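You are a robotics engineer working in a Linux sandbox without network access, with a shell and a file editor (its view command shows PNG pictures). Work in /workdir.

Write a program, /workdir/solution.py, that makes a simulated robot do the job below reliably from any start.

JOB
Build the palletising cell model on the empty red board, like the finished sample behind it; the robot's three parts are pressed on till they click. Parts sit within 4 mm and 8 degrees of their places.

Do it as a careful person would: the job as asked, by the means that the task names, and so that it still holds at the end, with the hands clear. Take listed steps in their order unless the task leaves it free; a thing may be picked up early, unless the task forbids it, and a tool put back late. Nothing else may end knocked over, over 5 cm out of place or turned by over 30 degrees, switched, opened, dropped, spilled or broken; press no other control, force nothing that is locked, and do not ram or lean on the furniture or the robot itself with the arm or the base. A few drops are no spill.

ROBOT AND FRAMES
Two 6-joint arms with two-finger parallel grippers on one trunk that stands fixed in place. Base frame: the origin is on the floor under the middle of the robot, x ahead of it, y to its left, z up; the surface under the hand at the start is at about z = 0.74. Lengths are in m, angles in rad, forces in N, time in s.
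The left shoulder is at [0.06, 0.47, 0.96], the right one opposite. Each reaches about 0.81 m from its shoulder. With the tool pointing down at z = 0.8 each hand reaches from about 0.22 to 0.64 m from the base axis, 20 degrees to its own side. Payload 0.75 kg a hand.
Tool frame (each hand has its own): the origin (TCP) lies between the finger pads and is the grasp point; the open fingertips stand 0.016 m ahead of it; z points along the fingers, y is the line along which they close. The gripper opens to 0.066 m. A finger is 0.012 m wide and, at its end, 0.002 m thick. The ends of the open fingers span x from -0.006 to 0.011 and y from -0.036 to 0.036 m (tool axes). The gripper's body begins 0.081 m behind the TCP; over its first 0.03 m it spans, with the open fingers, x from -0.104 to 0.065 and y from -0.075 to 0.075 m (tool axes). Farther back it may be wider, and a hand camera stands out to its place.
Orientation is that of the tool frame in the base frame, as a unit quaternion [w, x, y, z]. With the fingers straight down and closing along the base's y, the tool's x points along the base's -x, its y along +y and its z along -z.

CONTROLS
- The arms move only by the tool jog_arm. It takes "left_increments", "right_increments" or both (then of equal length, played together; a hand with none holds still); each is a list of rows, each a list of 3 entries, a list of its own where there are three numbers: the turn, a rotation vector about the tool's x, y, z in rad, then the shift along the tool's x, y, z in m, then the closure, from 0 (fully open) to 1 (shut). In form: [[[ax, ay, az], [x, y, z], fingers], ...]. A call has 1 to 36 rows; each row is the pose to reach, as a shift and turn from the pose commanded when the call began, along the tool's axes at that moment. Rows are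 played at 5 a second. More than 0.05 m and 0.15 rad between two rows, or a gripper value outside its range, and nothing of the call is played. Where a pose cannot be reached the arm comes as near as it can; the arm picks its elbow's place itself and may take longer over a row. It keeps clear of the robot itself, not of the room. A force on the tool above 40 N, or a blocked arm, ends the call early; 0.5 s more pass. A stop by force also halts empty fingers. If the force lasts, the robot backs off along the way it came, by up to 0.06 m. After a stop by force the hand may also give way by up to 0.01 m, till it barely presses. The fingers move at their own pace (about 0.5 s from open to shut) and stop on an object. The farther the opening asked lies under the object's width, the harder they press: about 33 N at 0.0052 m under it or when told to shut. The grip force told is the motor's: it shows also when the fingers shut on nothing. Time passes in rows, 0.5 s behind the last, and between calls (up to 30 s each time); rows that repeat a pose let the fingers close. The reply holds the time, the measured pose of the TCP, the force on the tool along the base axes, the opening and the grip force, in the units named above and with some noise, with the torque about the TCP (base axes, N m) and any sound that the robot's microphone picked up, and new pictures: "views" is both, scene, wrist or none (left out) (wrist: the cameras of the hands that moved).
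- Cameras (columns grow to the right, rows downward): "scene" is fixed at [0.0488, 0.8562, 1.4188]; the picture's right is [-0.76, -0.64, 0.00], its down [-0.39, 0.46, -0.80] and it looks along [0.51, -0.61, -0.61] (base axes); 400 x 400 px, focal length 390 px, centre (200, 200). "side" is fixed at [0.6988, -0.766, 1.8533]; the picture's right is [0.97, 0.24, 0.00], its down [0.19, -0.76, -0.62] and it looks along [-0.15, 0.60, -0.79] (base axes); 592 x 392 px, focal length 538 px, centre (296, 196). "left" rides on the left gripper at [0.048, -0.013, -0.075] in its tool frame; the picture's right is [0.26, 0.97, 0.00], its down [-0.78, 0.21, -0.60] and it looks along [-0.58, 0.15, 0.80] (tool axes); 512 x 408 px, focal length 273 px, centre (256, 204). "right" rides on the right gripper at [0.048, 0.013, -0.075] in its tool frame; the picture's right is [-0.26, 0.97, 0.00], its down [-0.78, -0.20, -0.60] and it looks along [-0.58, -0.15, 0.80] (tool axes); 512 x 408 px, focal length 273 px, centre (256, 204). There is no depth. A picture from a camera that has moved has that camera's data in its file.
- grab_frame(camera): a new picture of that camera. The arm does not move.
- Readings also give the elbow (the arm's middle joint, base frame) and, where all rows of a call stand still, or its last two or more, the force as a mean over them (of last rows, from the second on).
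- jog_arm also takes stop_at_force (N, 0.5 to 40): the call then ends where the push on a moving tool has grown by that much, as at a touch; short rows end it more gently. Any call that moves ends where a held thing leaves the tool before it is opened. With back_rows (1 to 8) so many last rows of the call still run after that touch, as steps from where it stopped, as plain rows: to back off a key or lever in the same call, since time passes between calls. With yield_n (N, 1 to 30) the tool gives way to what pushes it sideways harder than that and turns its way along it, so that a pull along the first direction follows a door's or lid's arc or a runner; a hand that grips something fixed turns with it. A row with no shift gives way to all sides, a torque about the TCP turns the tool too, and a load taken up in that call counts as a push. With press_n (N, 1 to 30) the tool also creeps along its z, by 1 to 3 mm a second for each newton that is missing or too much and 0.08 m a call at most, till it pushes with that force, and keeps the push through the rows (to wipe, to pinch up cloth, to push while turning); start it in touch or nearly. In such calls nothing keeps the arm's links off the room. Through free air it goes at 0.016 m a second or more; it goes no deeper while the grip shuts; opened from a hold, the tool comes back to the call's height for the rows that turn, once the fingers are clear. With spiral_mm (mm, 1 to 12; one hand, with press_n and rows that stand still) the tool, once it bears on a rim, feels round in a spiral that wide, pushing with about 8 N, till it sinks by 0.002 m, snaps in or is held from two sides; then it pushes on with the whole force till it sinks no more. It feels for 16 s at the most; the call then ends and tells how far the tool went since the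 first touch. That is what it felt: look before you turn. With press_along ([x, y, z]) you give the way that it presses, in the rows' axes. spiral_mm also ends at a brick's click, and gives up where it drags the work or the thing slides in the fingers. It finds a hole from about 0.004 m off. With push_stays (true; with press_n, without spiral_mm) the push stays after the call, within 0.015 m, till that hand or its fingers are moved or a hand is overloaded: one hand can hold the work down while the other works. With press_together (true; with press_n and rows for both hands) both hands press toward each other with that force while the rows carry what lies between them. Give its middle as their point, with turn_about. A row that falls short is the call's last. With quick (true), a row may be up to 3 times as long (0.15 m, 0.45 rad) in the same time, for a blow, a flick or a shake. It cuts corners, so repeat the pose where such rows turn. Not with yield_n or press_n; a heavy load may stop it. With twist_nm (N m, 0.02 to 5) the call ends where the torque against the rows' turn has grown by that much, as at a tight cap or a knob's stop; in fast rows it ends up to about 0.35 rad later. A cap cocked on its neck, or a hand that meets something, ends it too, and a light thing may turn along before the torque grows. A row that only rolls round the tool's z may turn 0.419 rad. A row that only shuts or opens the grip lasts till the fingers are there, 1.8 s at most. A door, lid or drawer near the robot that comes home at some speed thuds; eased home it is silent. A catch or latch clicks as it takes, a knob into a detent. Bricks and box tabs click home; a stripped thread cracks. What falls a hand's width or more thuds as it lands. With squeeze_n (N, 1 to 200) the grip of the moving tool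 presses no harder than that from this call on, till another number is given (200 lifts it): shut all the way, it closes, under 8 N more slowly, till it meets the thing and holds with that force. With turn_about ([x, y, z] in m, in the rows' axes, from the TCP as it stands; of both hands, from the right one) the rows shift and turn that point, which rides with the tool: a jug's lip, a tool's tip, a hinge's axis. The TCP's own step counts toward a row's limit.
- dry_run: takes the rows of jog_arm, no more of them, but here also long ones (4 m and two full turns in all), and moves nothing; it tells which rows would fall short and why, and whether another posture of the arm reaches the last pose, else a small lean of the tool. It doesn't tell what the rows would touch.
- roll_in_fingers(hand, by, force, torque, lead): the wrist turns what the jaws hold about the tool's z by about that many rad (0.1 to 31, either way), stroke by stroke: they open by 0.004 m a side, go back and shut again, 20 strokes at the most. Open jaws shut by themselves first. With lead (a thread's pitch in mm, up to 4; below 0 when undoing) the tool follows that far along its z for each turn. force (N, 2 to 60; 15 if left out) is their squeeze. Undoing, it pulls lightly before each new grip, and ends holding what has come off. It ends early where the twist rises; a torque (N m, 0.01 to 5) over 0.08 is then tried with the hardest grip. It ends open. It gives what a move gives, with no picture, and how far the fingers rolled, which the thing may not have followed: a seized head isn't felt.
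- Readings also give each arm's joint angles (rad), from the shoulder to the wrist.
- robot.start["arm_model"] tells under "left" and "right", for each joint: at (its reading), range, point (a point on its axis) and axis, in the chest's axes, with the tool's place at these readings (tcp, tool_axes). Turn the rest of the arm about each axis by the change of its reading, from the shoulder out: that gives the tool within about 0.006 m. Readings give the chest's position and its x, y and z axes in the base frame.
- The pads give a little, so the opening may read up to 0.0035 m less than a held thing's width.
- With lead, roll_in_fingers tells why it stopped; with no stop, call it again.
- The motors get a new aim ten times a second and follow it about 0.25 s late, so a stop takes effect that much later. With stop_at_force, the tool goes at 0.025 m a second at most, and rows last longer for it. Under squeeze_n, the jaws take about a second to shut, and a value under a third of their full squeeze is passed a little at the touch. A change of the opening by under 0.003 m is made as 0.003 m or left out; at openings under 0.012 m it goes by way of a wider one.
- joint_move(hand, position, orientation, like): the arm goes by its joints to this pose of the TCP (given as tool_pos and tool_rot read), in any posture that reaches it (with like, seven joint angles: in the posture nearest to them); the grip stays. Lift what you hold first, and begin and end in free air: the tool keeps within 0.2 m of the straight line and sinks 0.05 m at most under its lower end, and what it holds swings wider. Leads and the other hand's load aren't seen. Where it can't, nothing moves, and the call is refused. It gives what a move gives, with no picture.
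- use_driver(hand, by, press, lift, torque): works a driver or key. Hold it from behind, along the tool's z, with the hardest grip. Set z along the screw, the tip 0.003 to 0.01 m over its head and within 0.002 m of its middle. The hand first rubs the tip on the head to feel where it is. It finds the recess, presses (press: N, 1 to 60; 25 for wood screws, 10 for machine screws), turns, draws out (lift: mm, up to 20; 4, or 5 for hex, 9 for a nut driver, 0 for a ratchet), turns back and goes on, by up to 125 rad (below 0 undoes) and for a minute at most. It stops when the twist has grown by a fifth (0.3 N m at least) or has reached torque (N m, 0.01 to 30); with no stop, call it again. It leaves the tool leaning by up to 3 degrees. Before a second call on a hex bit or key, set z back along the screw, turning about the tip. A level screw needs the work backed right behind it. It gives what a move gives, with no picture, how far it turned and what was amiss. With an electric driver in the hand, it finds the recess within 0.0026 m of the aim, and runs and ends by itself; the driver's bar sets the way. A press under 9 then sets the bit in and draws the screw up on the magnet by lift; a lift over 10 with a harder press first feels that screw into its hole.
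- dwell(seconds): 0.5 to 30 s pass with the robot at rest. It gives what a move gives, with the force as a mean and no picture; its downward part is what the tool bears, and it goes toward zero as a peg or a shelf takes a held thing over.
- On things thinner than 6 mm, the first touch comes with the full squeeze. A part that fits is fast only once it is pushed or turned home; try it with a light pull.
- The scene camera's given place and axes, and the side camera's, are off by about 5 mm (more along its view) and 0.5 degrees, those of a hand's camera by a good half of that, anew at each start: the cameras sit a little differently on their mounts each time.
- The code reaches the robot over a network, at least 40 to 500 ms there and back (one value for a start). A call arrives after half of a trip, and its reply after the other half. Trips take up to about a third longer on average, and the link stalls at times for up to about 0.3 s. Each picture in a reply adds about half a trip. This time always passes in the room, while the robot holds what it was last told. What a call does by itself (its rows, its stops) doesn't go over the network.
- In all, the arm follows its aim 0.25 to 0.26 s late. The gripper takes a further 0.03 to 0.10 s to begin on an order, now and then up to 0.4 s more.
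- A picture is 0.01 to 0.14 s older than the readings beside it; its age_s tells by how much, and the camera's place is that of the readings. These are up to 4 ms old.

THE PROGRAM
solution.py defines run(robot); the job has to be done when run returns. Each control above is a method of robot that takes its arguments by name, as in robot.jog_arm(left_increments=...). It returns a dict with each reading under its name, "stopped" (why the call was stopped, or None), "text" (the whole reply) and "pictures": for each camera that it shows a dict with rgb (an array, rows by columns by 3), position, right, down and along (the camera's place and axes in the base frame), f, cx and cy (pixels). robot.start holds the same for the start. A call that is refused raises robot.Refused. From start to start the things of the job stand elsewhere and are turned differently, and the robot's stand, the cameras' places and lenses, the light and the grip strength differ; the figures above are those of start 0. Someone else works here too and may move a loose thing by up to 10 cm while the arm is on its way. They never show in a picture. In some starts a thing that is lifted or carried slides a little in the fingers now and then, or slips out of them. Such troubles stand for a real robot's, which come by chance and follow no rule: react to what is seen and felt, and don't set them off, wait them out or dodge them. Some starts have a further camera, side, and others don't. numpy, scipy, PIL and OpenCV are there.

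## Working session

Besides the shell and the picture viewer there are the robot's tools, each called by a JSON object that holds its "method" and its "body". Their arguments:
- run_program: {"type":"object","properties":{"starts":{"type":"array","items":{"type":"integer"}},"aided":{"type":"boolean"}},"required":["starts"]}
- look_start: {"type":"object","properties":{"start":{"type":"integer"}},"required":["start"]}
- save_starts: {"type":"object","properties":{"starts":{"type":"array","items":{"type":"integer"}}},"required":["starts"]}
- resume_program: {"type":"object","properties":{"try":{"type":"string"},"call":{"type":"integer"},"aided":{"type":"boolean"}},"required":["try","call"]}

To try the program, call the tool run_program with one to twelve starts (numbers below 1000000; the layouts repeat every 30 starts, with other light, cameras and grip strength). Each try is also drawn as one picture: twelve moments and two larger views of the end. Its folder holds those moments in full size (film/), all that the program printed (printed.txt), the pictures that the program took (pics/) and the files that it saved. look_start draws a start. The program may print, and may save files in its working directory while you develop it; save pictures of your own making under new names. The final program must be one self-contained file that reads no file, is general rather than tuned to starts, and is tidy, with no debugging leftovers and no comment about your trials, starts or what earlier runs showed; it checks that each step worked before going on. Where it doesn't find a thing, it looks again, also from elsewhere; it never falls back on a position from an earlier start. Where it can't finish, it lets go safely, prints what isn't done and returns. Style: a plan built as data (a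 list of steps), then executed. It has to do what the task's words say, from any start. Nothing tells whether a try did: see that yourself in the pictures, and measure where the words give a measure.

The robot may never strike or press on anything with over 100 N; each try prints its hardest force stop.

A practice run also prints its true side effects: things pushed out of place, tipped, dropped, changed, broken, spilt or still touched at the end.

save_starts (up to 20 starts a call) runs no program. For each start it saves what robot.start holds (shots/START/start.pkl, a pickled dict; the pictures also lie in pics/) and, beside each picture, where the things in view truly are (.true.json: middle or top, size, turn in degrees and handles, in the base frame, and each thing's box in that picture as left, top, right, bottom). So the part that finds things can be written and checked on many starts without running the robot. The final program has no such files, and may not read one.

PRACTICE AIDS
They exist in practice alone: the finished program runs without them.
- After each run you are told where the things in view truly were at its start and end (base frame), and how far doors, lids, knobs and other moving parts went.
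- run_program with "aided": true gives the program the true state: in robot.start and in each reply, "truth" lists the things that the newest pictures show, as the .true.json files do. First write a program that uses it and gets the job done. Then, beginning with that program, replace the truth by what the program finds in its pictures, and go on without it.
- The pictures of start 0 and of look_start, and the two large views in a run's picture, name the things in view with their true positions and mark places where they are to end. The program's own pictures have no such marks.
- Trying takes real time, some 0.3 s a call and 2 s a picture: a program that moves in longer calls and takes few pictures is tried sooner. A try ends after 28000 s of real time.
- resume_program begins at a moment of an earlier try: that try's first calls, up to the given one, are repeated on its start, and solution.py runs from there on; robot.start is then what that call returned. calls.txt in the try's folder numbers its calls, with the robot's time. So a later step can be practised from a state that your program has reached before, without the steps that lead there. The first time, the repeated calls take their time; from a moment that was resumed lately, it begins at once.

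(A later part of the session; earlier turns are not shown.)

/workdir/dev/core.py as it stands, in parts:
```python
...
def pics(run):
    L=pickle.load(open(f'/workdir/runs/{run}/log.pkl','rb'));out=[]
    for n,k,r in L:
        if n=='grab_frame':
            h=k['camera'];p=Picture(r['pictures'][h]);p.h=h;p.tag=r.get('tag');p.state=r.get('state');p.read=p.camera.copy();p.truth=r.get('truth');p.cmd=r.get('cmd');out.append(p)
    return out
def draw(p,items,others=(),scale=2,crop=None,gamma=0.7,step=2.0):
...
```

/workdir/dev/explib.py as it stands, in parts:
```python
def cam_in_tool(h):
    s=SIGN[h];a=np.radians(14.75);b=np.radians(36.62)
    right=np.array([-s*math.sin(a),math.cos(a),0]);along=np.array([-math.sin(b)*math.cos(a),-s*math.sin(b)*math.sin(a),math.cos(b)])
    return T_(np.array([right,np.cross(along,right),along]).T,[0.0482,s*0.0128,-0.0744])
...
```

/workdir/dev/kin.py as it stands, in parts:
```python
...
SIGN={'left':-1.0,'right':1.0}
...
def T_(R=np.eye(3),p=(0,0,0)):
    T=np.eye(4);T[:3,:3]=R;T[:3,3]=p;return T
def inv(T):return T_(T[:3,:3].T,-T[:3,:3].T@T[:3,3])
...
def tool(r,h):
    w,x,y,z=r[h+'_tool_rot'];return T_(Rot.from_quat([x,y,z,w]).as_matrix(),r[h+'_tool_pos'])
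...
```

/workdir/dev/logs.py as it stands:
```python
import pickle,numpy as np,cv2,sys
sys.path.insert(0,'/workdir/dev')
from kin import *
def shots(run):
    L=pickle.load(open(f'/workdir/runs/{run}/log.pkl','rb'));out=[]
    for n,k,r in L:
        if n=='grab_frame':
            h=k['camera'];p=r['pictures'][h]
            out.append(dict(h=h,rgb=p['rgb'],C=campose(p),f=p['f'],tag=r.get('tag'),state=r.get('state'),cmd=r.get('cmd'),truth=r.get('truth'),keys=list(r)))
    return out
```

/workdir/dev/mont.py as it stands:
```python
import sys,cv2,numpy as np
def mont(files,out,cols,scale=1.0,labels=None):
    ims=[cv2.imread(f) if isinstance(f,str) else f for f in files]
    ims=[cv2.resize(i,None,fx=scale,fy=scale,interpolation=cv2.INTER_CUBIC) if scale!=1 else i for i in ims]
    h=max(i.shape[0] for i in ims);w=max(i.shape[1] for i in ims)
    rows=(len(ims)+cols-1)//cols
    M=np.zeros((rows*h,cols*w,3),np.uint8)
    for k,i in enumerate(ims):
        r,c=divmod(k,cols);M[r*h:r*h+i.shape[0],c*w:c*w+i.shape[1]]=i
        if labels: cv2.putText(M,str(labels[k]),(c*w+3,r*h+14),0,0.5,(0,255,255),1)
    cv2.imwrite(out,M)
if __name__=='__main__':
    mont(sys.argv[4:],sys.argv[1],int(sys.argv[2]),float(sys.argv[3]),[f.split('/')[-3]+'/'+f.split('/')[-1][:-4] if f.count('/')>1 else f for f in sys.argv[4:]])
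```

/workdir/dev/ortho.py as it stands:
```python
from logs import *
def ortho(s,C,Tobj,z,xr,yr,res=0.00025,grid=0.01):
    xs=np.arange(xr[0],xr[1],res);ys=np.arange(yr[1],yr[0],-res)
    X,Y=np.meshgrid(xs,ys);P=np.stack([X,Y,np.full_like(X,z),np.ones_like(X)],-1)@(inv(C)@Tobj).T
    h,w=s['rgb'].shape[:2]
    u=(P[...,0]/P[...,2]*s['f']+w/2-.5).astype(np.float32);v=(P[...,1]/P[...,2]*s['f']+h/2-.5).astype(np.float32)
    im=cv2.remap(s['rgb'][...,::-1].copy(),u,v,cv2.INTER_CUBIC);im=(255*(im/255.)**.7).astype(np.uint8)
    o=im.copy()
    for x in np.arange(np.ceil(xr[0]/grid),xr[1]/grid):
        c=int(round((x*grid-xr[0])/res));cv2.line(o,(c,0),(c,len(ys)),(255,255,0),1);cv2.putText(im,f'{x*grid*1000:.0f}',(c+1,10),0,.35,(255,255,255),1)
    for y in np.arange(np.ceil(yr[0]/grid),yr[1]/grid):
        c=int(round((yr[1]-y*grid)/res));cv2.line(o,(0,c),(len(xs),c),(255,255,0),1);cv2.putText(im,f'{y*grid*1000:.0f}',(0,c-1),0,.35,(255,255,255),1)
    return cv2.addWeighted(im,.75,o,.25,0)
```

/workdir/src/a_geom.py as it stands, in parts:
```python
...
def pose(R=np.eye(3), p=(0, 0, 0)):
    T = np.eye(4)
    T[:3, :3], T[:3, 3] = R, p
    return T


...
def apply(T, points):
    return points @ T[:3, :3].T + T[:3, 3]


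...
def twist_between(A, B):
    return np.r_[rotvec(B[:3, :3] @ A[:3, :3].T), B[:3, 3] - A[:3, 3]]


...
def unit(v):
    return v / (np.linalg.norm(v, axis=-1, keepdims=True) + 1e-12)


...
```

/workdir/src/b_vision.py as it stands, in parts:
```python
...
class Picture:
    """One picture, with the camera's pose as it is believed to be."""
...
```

{"method": "run_program", "body": {"starts": [0]}}

```text
start 0: the program ran to its end; ended at 50 s after 34 calls; force stops 0; side effects: none; picture: runs/010_start0/film.png
truly, at the start (base frame, m): model board middle [0.518, 0.193, 0.755], turned -92.0 degrees; magazine post middle [0.621, 0.57, 0.798], turned -90.0 degrees; model fence middle [0.653, -0.038, 0.789], turned -18.0 degrees; magazine post middle [0.62, 0.522, 0.798], turned -90.0 degrees; model fence middle [0.638, -0.086, 0.789], turned -18.0 degrees; magazine post middle [0.62, 0.474, 0.798], turned -90.0 degrees; model fence middle [0.622, -0.133, 0.789], turned -18.0 degrees; model beacon middle [0.62, 0.426, 0.798], turned -90.0 degrees; model pallet middle [0.465, -0.065, 0.748], turned -111.0 degrees; model cabinet middle [0.35, 0.21, 0.783], turned 55.0 degrees; model wheel middle [0.463, 0.459, 0.752], turned 120.0 degrees; model wheel middle [0.786, 0.57, 0.752], turned -126.0 degrees; model wheel middle [0.679, 0.278, 0.752], turned 33.0 degrees; model wheel middle [0.508, 0.621, 0.752], turned -104.0 degrees; model wheel middle [0.378, 0.523, 0.752], turned 44.0 degrees; robot base middle [0.36, -0.242, 0.763], turned 24.0 degrees
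truly, at the end (base frame, m): model board middle [0.518, 0.193, 0.755], turned -92.0 degrees; magazine post middle [0.621, 0.57, 0.798], turned -90.0 degrees; model fence middle [0.653, -0.038, 0.789], turned -18.0 degrees; magazine post middle [0.62, 0.522, 0.798], turned -90.0 degrees; model fence middle [0.638, -0.086, 0.789], turned -18.0 degrees; magazine post middle [0.62, 0.474, 0.798], turned -90.0 degrees; model fence middle [0.622, -0.133, 0.789], turned -18.0 degrees; model beacon middle [0.62, 0.426, 0.798], turned -90.0 degrees; model pallet middle [0.465, -0.065, 0.748], turned -111.0 degrees; model cabinet middle [0.35, 0.21, 0.783], turned 55.0 degrees; model wheel middle [0.463, 0.459, 0.752], turned 120.0 degrees; model wheel middle [0.786, 0.57, 0.752], turned -126.0 degrees; model wheel middle [0.679, 0.278, 0.752], turned 33.0 degrees; model wheel middle [0.508, 0.621, 0.752], turned -104.0 degrees; model wheel middle [0.378, 0.523, 0.752], turned 44.0 degrees; robot base middle [0.36, -0.242, 0.763], turned 24.0 degrees
1 hand -63 50 0.2
2 hand -130 30 0.22
3 hand -140 0 0.25
4 hand -63 50 0.2
5 hand -130 30 0.22
6 hand -140 0 0.25
7 hand -63 50 0.2
8 hand -130 30 0.22
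9 hand -140 0 0.25
```

View /workdir/view/a.png

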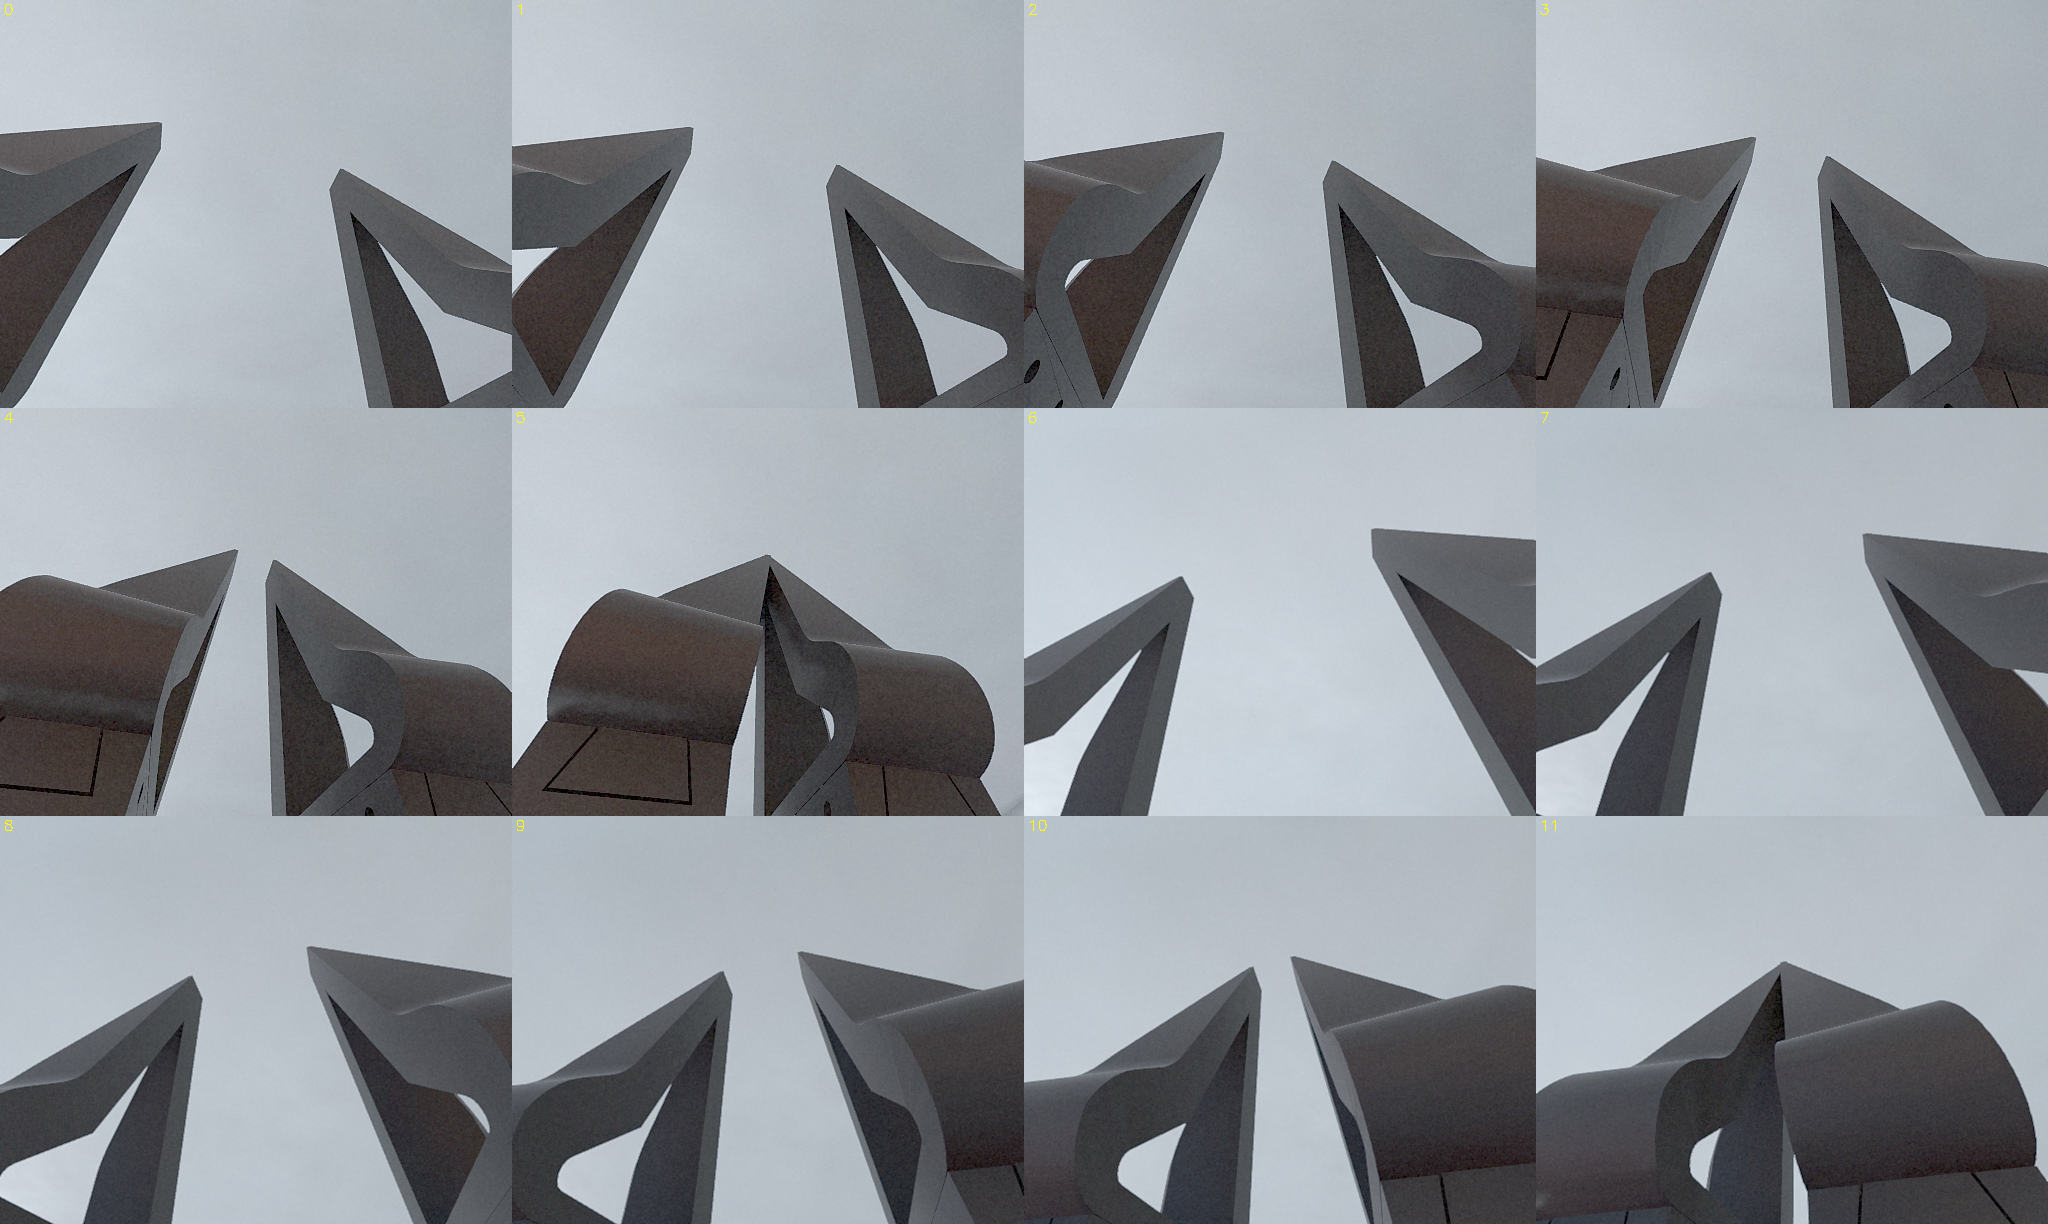

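```bash
cd /workdir/dev; python -c "
from core import *
S=pics('010_start0')
mont([draw(S[i],[],scale=1.4,gamma=.5) for i in range(9)],'/workdir/view/a.png',3,labels=list(range(12)))
"
```

```text
(no output)
```

View /workdir/view/a.png

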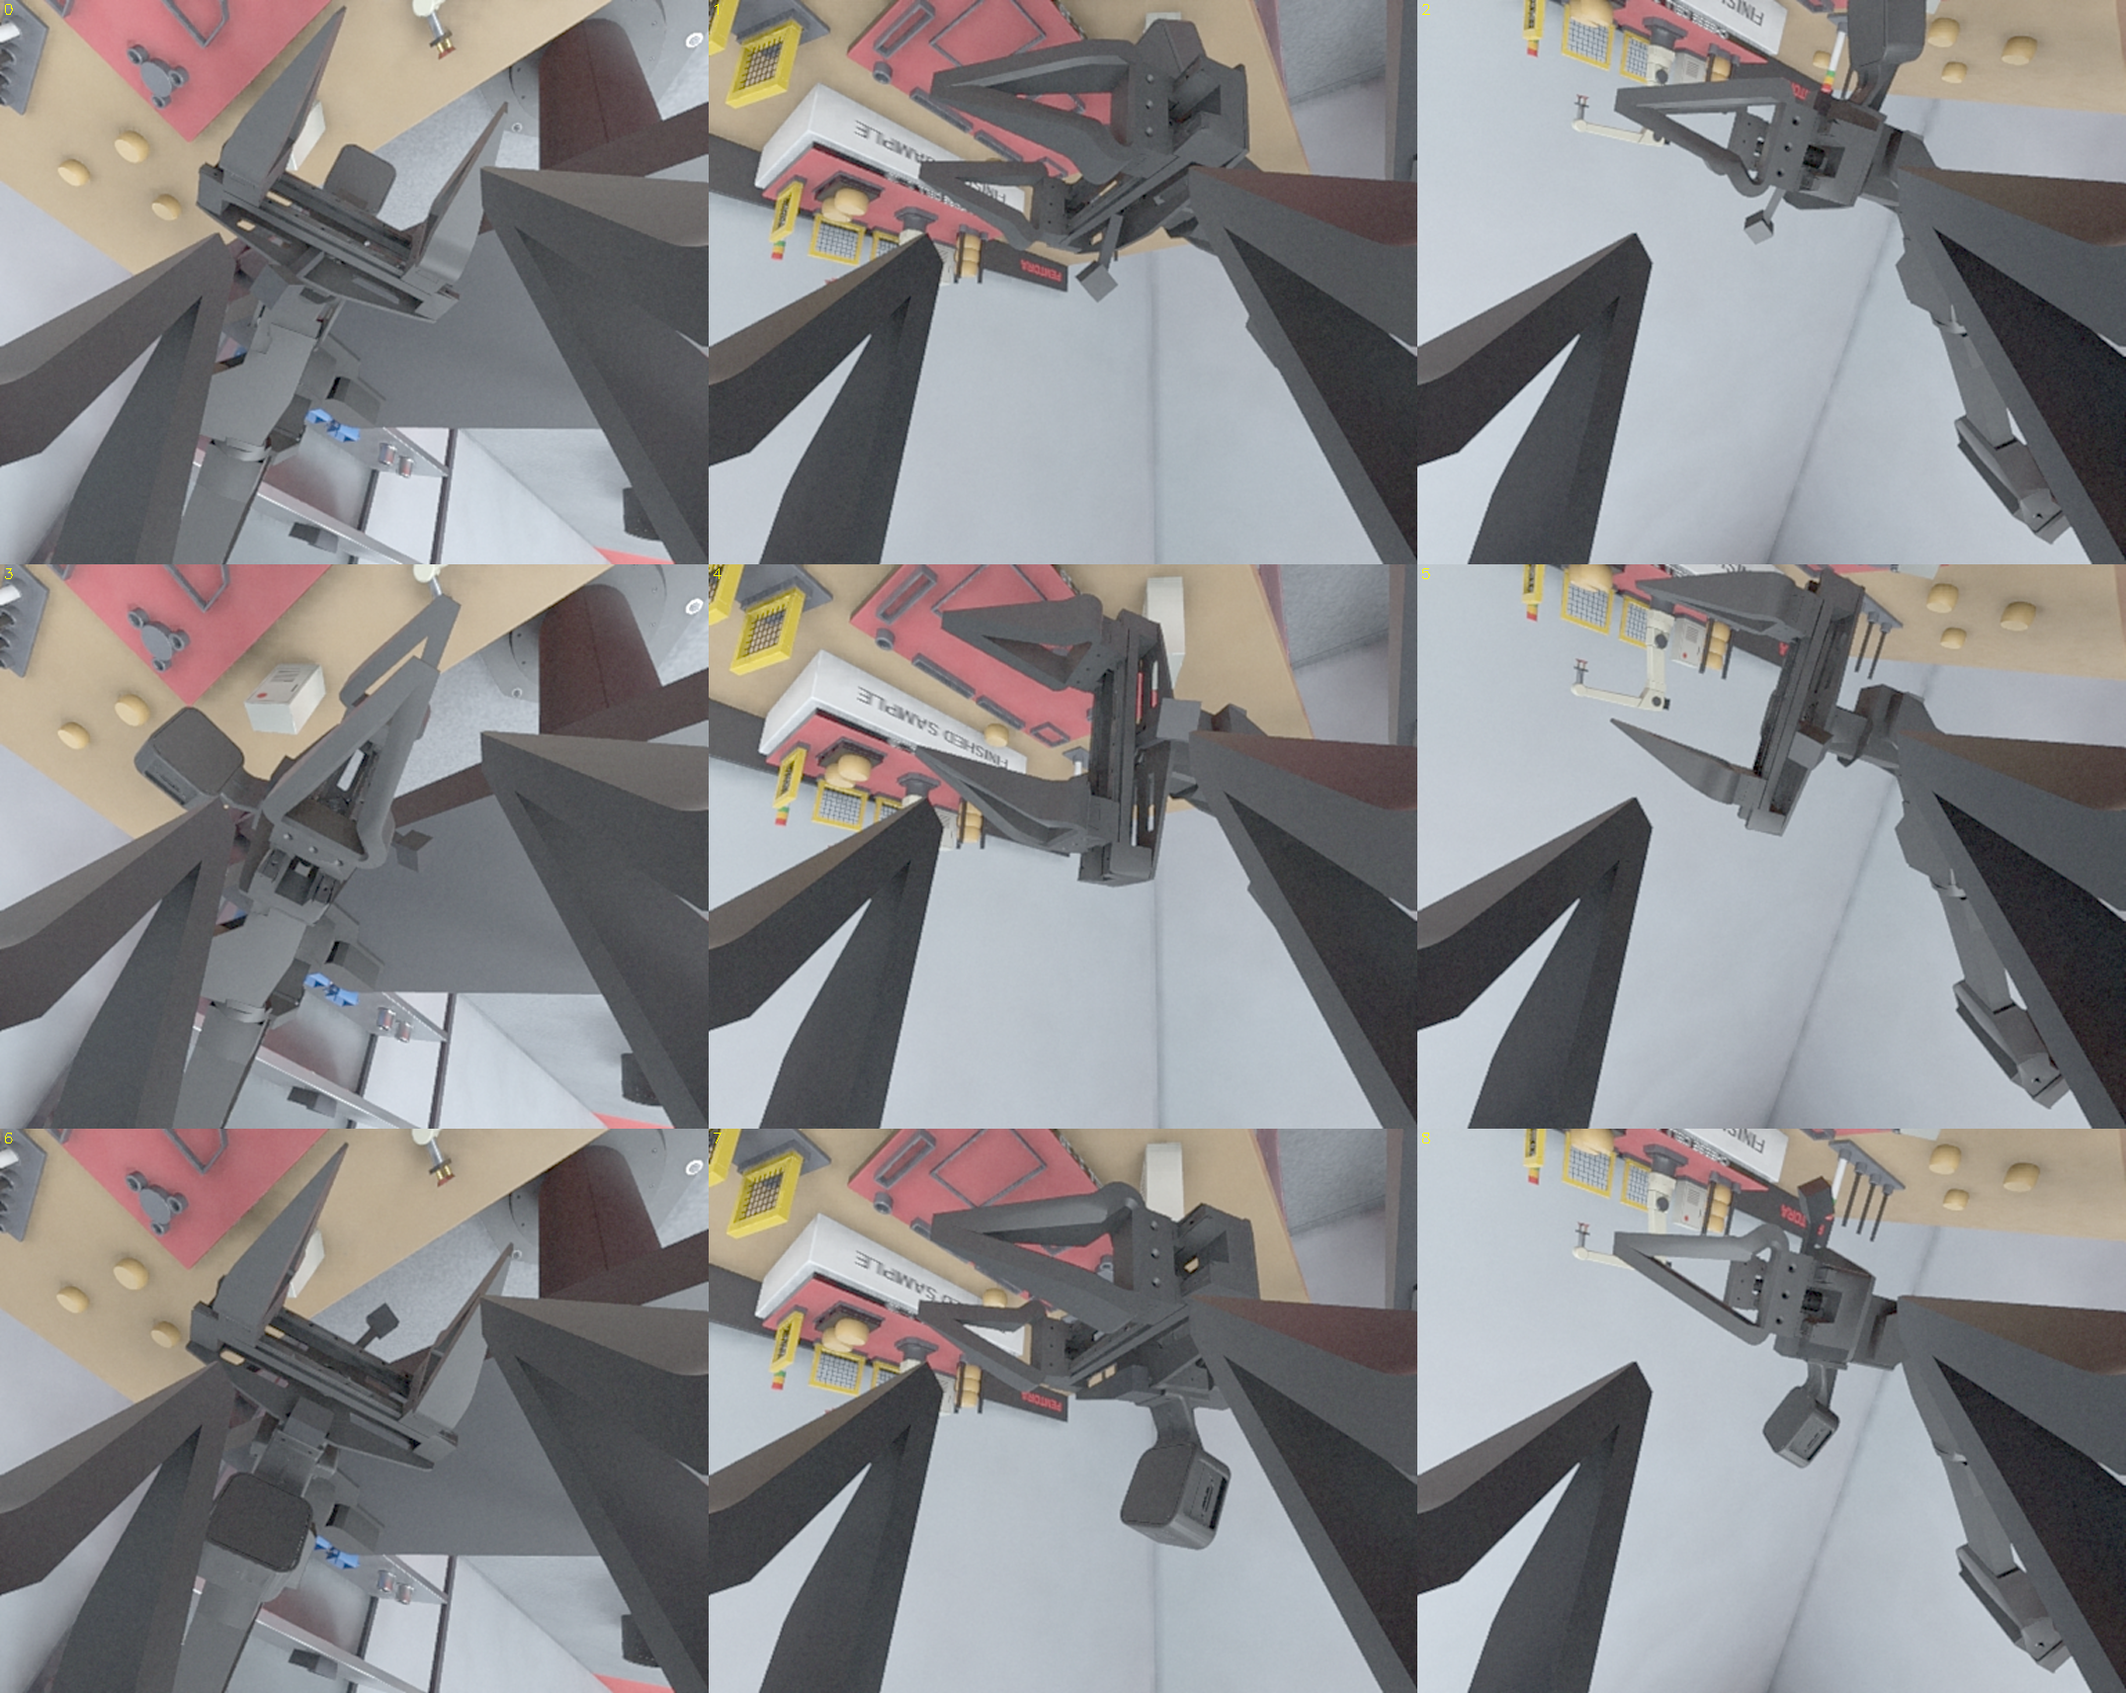

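```bash
cd /workdir/dev; export OMP_NUM_THREADS=1 OPENBLAS_NUM_THREADS=1; cat > fit_finger.py <<'E'
from core import *
import kin
from scipy.optimize import least_squares
S=pics('009_start0')
W=[66,52.8,39.6,26.4,13.2,0]*2
# rough triangulation of hand-picked points (left camera, +y finger; -y finger)
def tri(obs,h,s):
    C=kin.cam_in_tool(h);A=[];b=[]
    for w,(u,v) in obs:
        d=unit(C[:3,:3]@np.array([(u-255.5)/272.7,(v-203.5)/272.7,1]));o=C[:3,3]*1000-[0,s*w/2,0];P=np.eye(3)-np.outer(d,d);A.append(P);b.append(P@o)
    return np.linalg.lstsq(np.vstack(A),np.hstack(b),rcond=None)[0]*[1,s,1]
print('A',tri([(66,(341,169)),(13.2,(274,152))],'left',1),tri([(66,(161,122)),(13.2,(237,141))],'left',-1))
print('B',tri([(66,(330,189)),(13.2,(266,172))],'left',1),tri([(66,(161,149)),(39.6,(196,156))],'left',-1))
print('notch',tri([(66,(350,211)),(13.2,(276,195))],'left',1))
print('knee',tri([(66,(443,312)),(13.2,(322,291))],'left',1))
print('base in',tri([(39.6,(79,400)),(52.8,(42,395))],'left',-1))
print('bulge top in',tri([(13.2,(200,209)),(0,(250,220))],'left',-1),'out',tri([(13.2,(42,168)),(0,(110,182))],'left',-1))
print('bulge foot in',tri([(13.2,(152,327)),(0,(221,337))],'left',-1))
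for i,p in enumerate(S[:1]+S[6:7]):
    print((inv(kin.tool(p.state,p.h))@p.camera)[:3]*[1,1,1,1000])
# view of the other hand, rectified on its x-z and y-z planes
import ortho,logs
L=logs.shots('010_start0');ims=[]
for i,plane,off in((2,'xz',1),(8,'xz',-1),(5,'yz',0),(0,'yz',0),(3,'xz',0)):
    s=L[i];T=kin.tool(s['state'],'left');eye=apply(inv(T),s['C'][:3,3]);print(i,eye*1000)
    if plane=='xz':R=np.array([Z,X,Y]).T;z=np.sign(eye[1])*.036
    else:R=np.array([Z,Y,-X]).T;z=0
    ims.append(ortho.ortho(s,s['C'],T@pose(R),z,(-.22,.04),(-.13,.13),.0004,.02))
mont(ims,'/workdir/view/a.png',3)
E
python fit_finger.py
```

```text
Traceback (most recent call last):
  File "/workdir/dev/fit_finger.py", line 12, in <module>
    print('A',tri([(66,(341,169)),(13.2,(274,152))],'left',1),tri([(66,(161,122)),(13.2,(237,141))],'left',-1))
              ~~~^^^^^^^^^^^^^^^^^^^^^^^^^^^^^^^^^^^^^^^^^^^^
  File "/workdir/dev/fit_finger.py", line 8, in tri
    C=kin.cam_in_tool(h);A=[];b=[]
      ^^^^^^^^^^^^^^^
AttributeError: module 'kin' has no attribute 'cam_in_tool'
```

View /workdir/view/a.png

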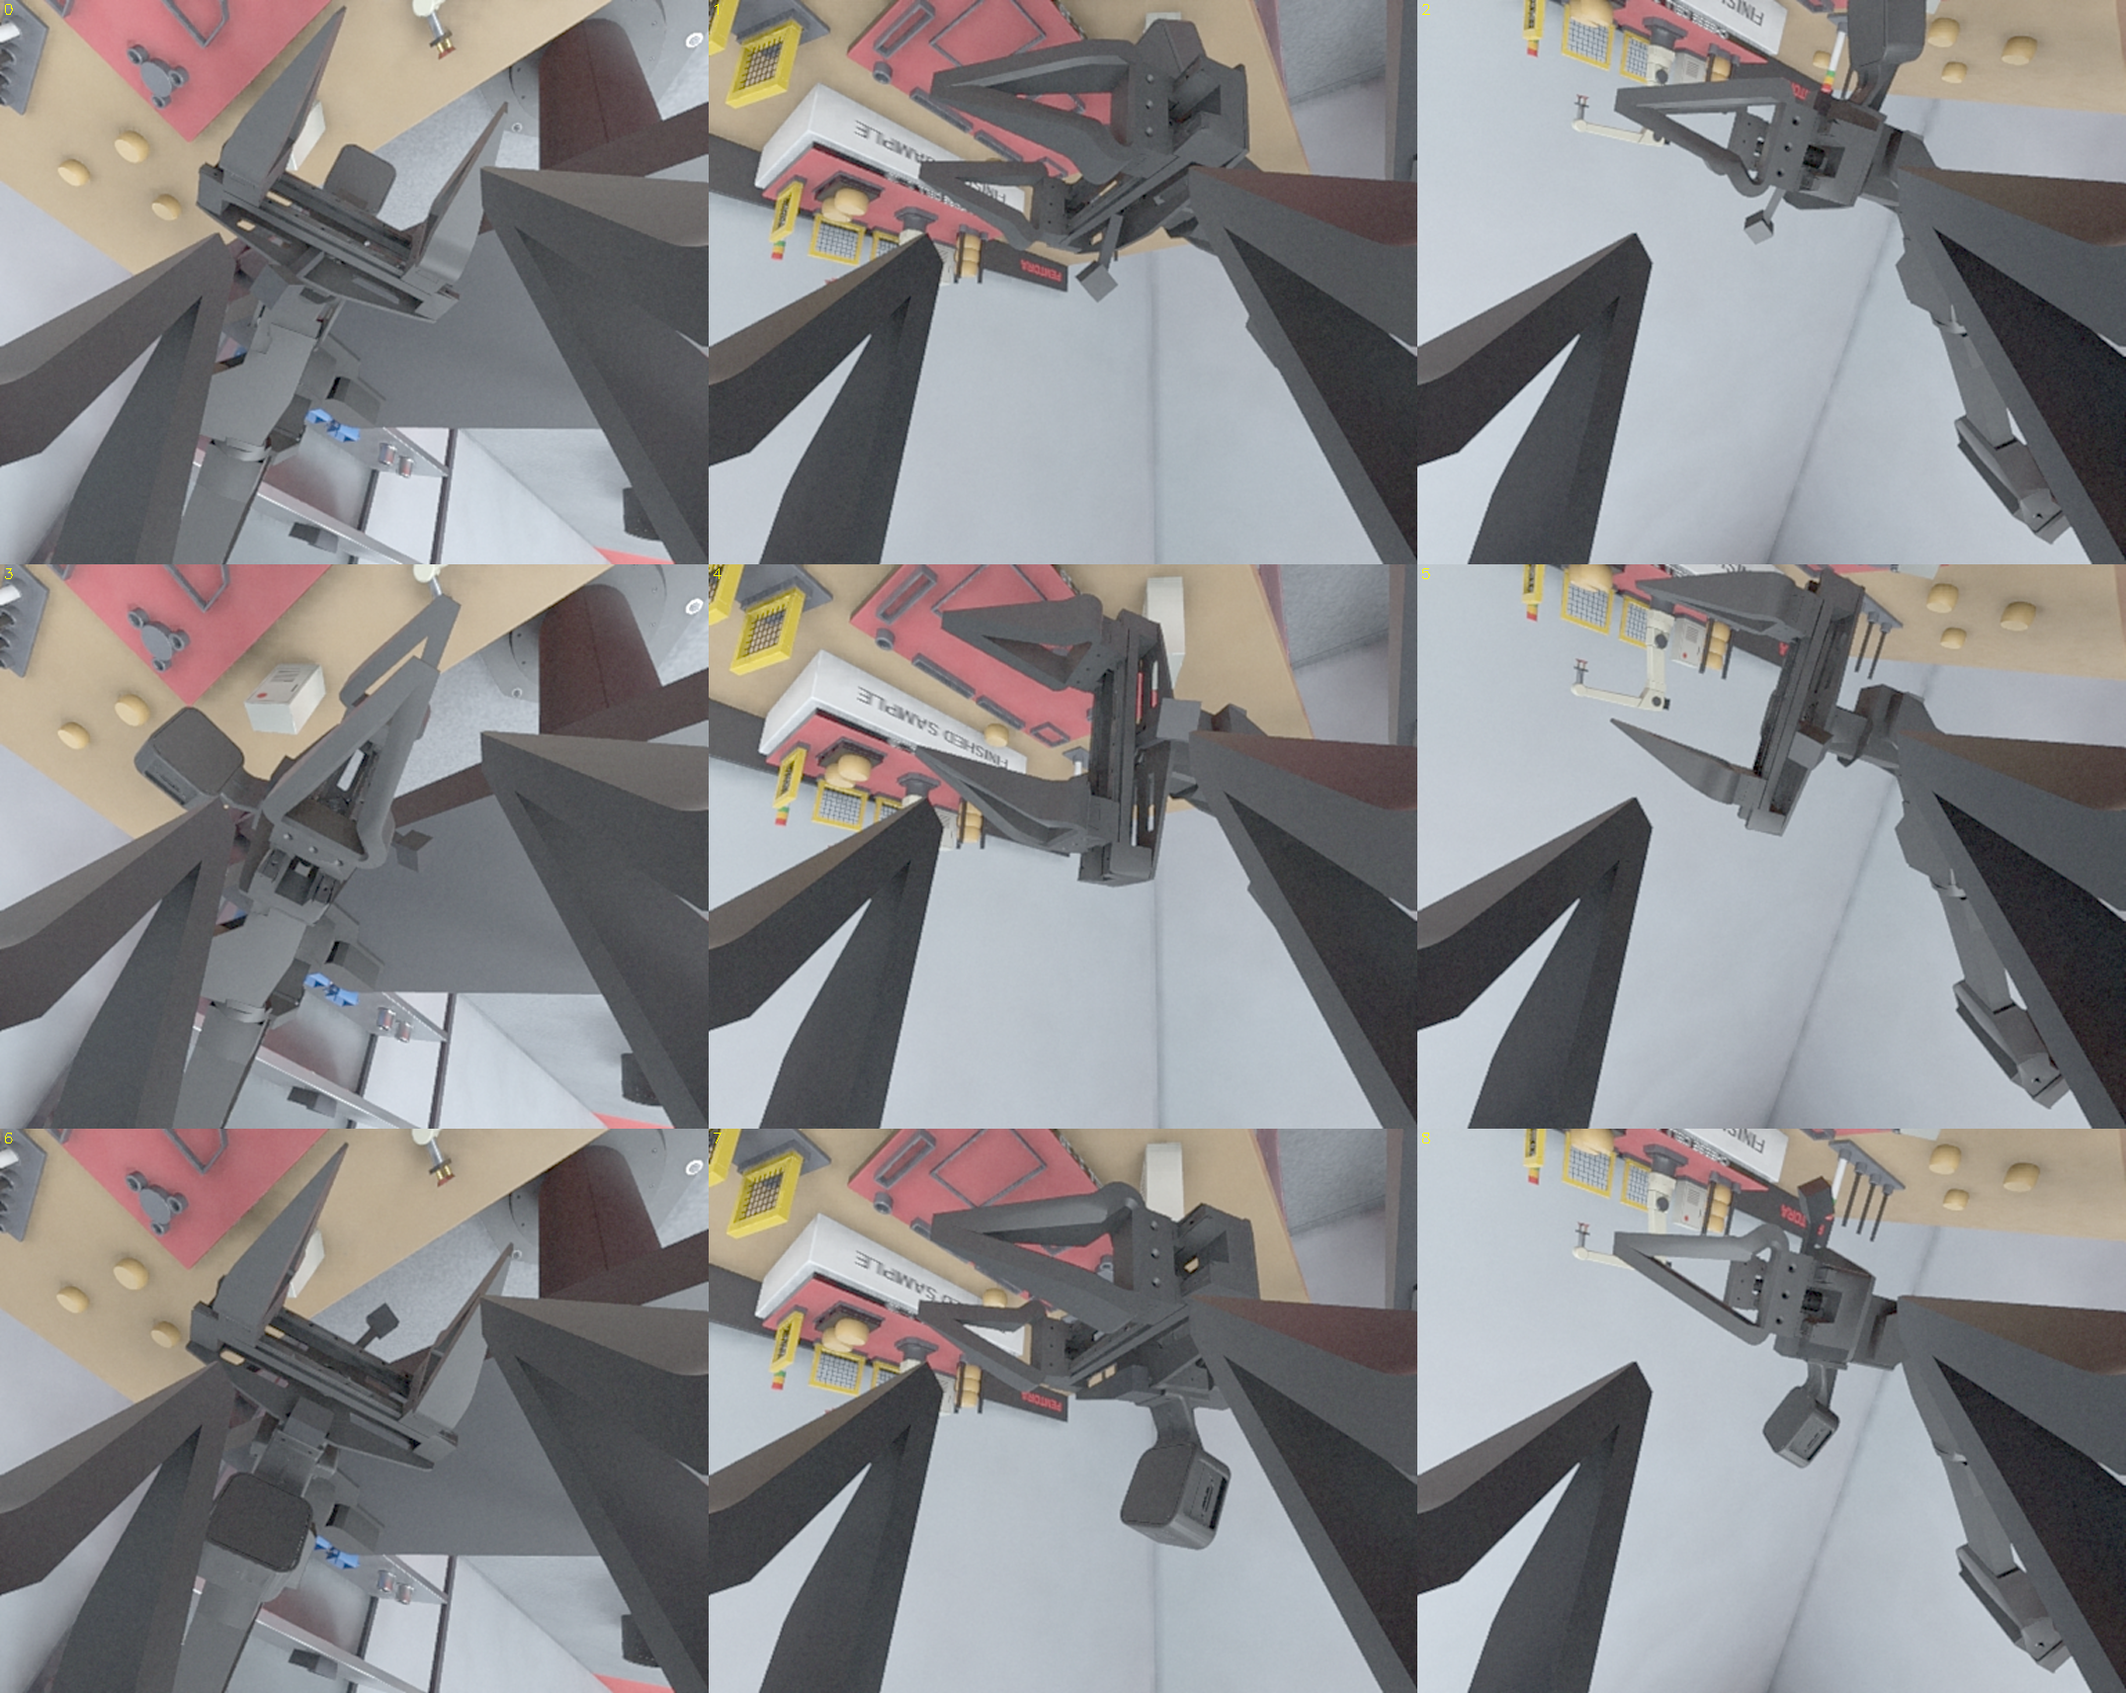

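```bash
cd /workdir/dev; export OMP_NUM_THREADS=1 OPENBLAS_NUM_THREADS=1; cat >> kin.py <<'E'
def cam_in_tool(h):
    s=SIGN[h];a=np.radians(14.75);b=np.radians(36.62)
    right=np.array([-s*math.sin(a),math.cos(a),0]);along=np.array([-math.sin(b)*math.cos(a),-s*math.sin(b)*math.sin(a),math.cos(b)])
    return T_(np.array([right,np.cross(along,right),along]).T,[0.0482,s*0.0128,-0.0744])
E
python fit_finger.py; python - <<'E'
from core import *
import kin
ims=[]
for s in range(30):
    st=pickle.load(open(f'/workdir/shots/{s}/start.pkl','rb'))
    for h in('left','right'):
        p=Picture(st['pictures'][h]);d=twist_between(kin.cam_in_tool(h),inv(kin.tool(st,h))@p.camera)
        if s<8:print(s,h,d[:3]/DEG,d[3:]*1000,p.f)
        if h=='left' and s<16:ims.append(draw(p,[],scale=1)[100:220,130:380])
mont(ims,'/workdir/view/b.png',4,2)
E
```

```text
A [ 7.41 -1.78 15.7 ] [ 8.09  2.39 16.28]
B [-1.38 -2.35 15.23] [-4.35  2.97 20.99]
notch [ 0.74  0.02 -1.28]
knee [  8.95   3.87 -43.08]
base in [-19.06   9.9  -55.  ]
bulge top in [ 25.74   7.62 -46.94] out [ 29.47  23.73 -49.98]
bulge foot in [ 21.87   9.35 -60.76]
[[  0.26  -0.78  -0.58  48.46]
 [  0.97   0.2    0.15 -13.16]
 [ -0.    -0.6    0.8  -74.68]]
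[[ -0.26  -0.77  -0.58  47.97]
 [  0.97  -0.21  -0.15  12.37]
 [ -0.    -0.6    0.8  -74.61]]
2 [  1.64 243.4    8.71]
8 [  -2.33 -242.51    8.49]
5 [243.08  -3.74   9.56]
0 [148.69  -0.38  79.52]
3 [  -1.1  -153.84   78.86]
0 left [-0.07 -0.06 -0.1 ] [ 0.15  0.05 -0.09] 272.7
0 right [ 0.03 -0.09  0.01] [-0.33 -0.54 -0.04] 272.7
1 left [ 0.01 -0.07 -0.15] [-0.04 -0.61 -0.05] 272.7
1 right [ 0.07 -0.12  0.08] [-0.15 -0.5   0.09] 272.7
2 left [ 0.01  0.08 -0.11] [-0.18 -0.35 -0.05] 272.7
2 right [0.03 0.09 0.1 ] [-0.21  0.19 -0.12] 272.7
3 left [ 0.    0.   -0.09] [-0.23  0.34  0.26] 272.7
3 right [ 0.06 -0.    0.12] [-0.08  0.5   0.37] 272.7
4 left [ 0.07 -0.02 -0.13] [ 0.05 -0.65 -0.15] 272.7
4 right [ 0.04 -0.06  0.11] [-0.03 -0.3  -0.02] 272.7
5 left [-0.06  0.02 -0.11] [-0.14 -0.51 -0.14] 272.7
5 right [ 0.04 -0.02  0.16] [-0.53 -0.    0.17] 272.7
6 left [-0.03  0.09 -0.11] [-0.15  0.29  0.13] 272.7
6 right [-0.05  0.04  0.02] [ 0.17 -0.1   0.13] 272.7
7 left [ 0.07 -0.   -0.14] [-0.23  0.3   0.03] 272.7
7 right [-0.02  0.04  0.01] [ 0.15  0.05 -0.19] 272.7
```

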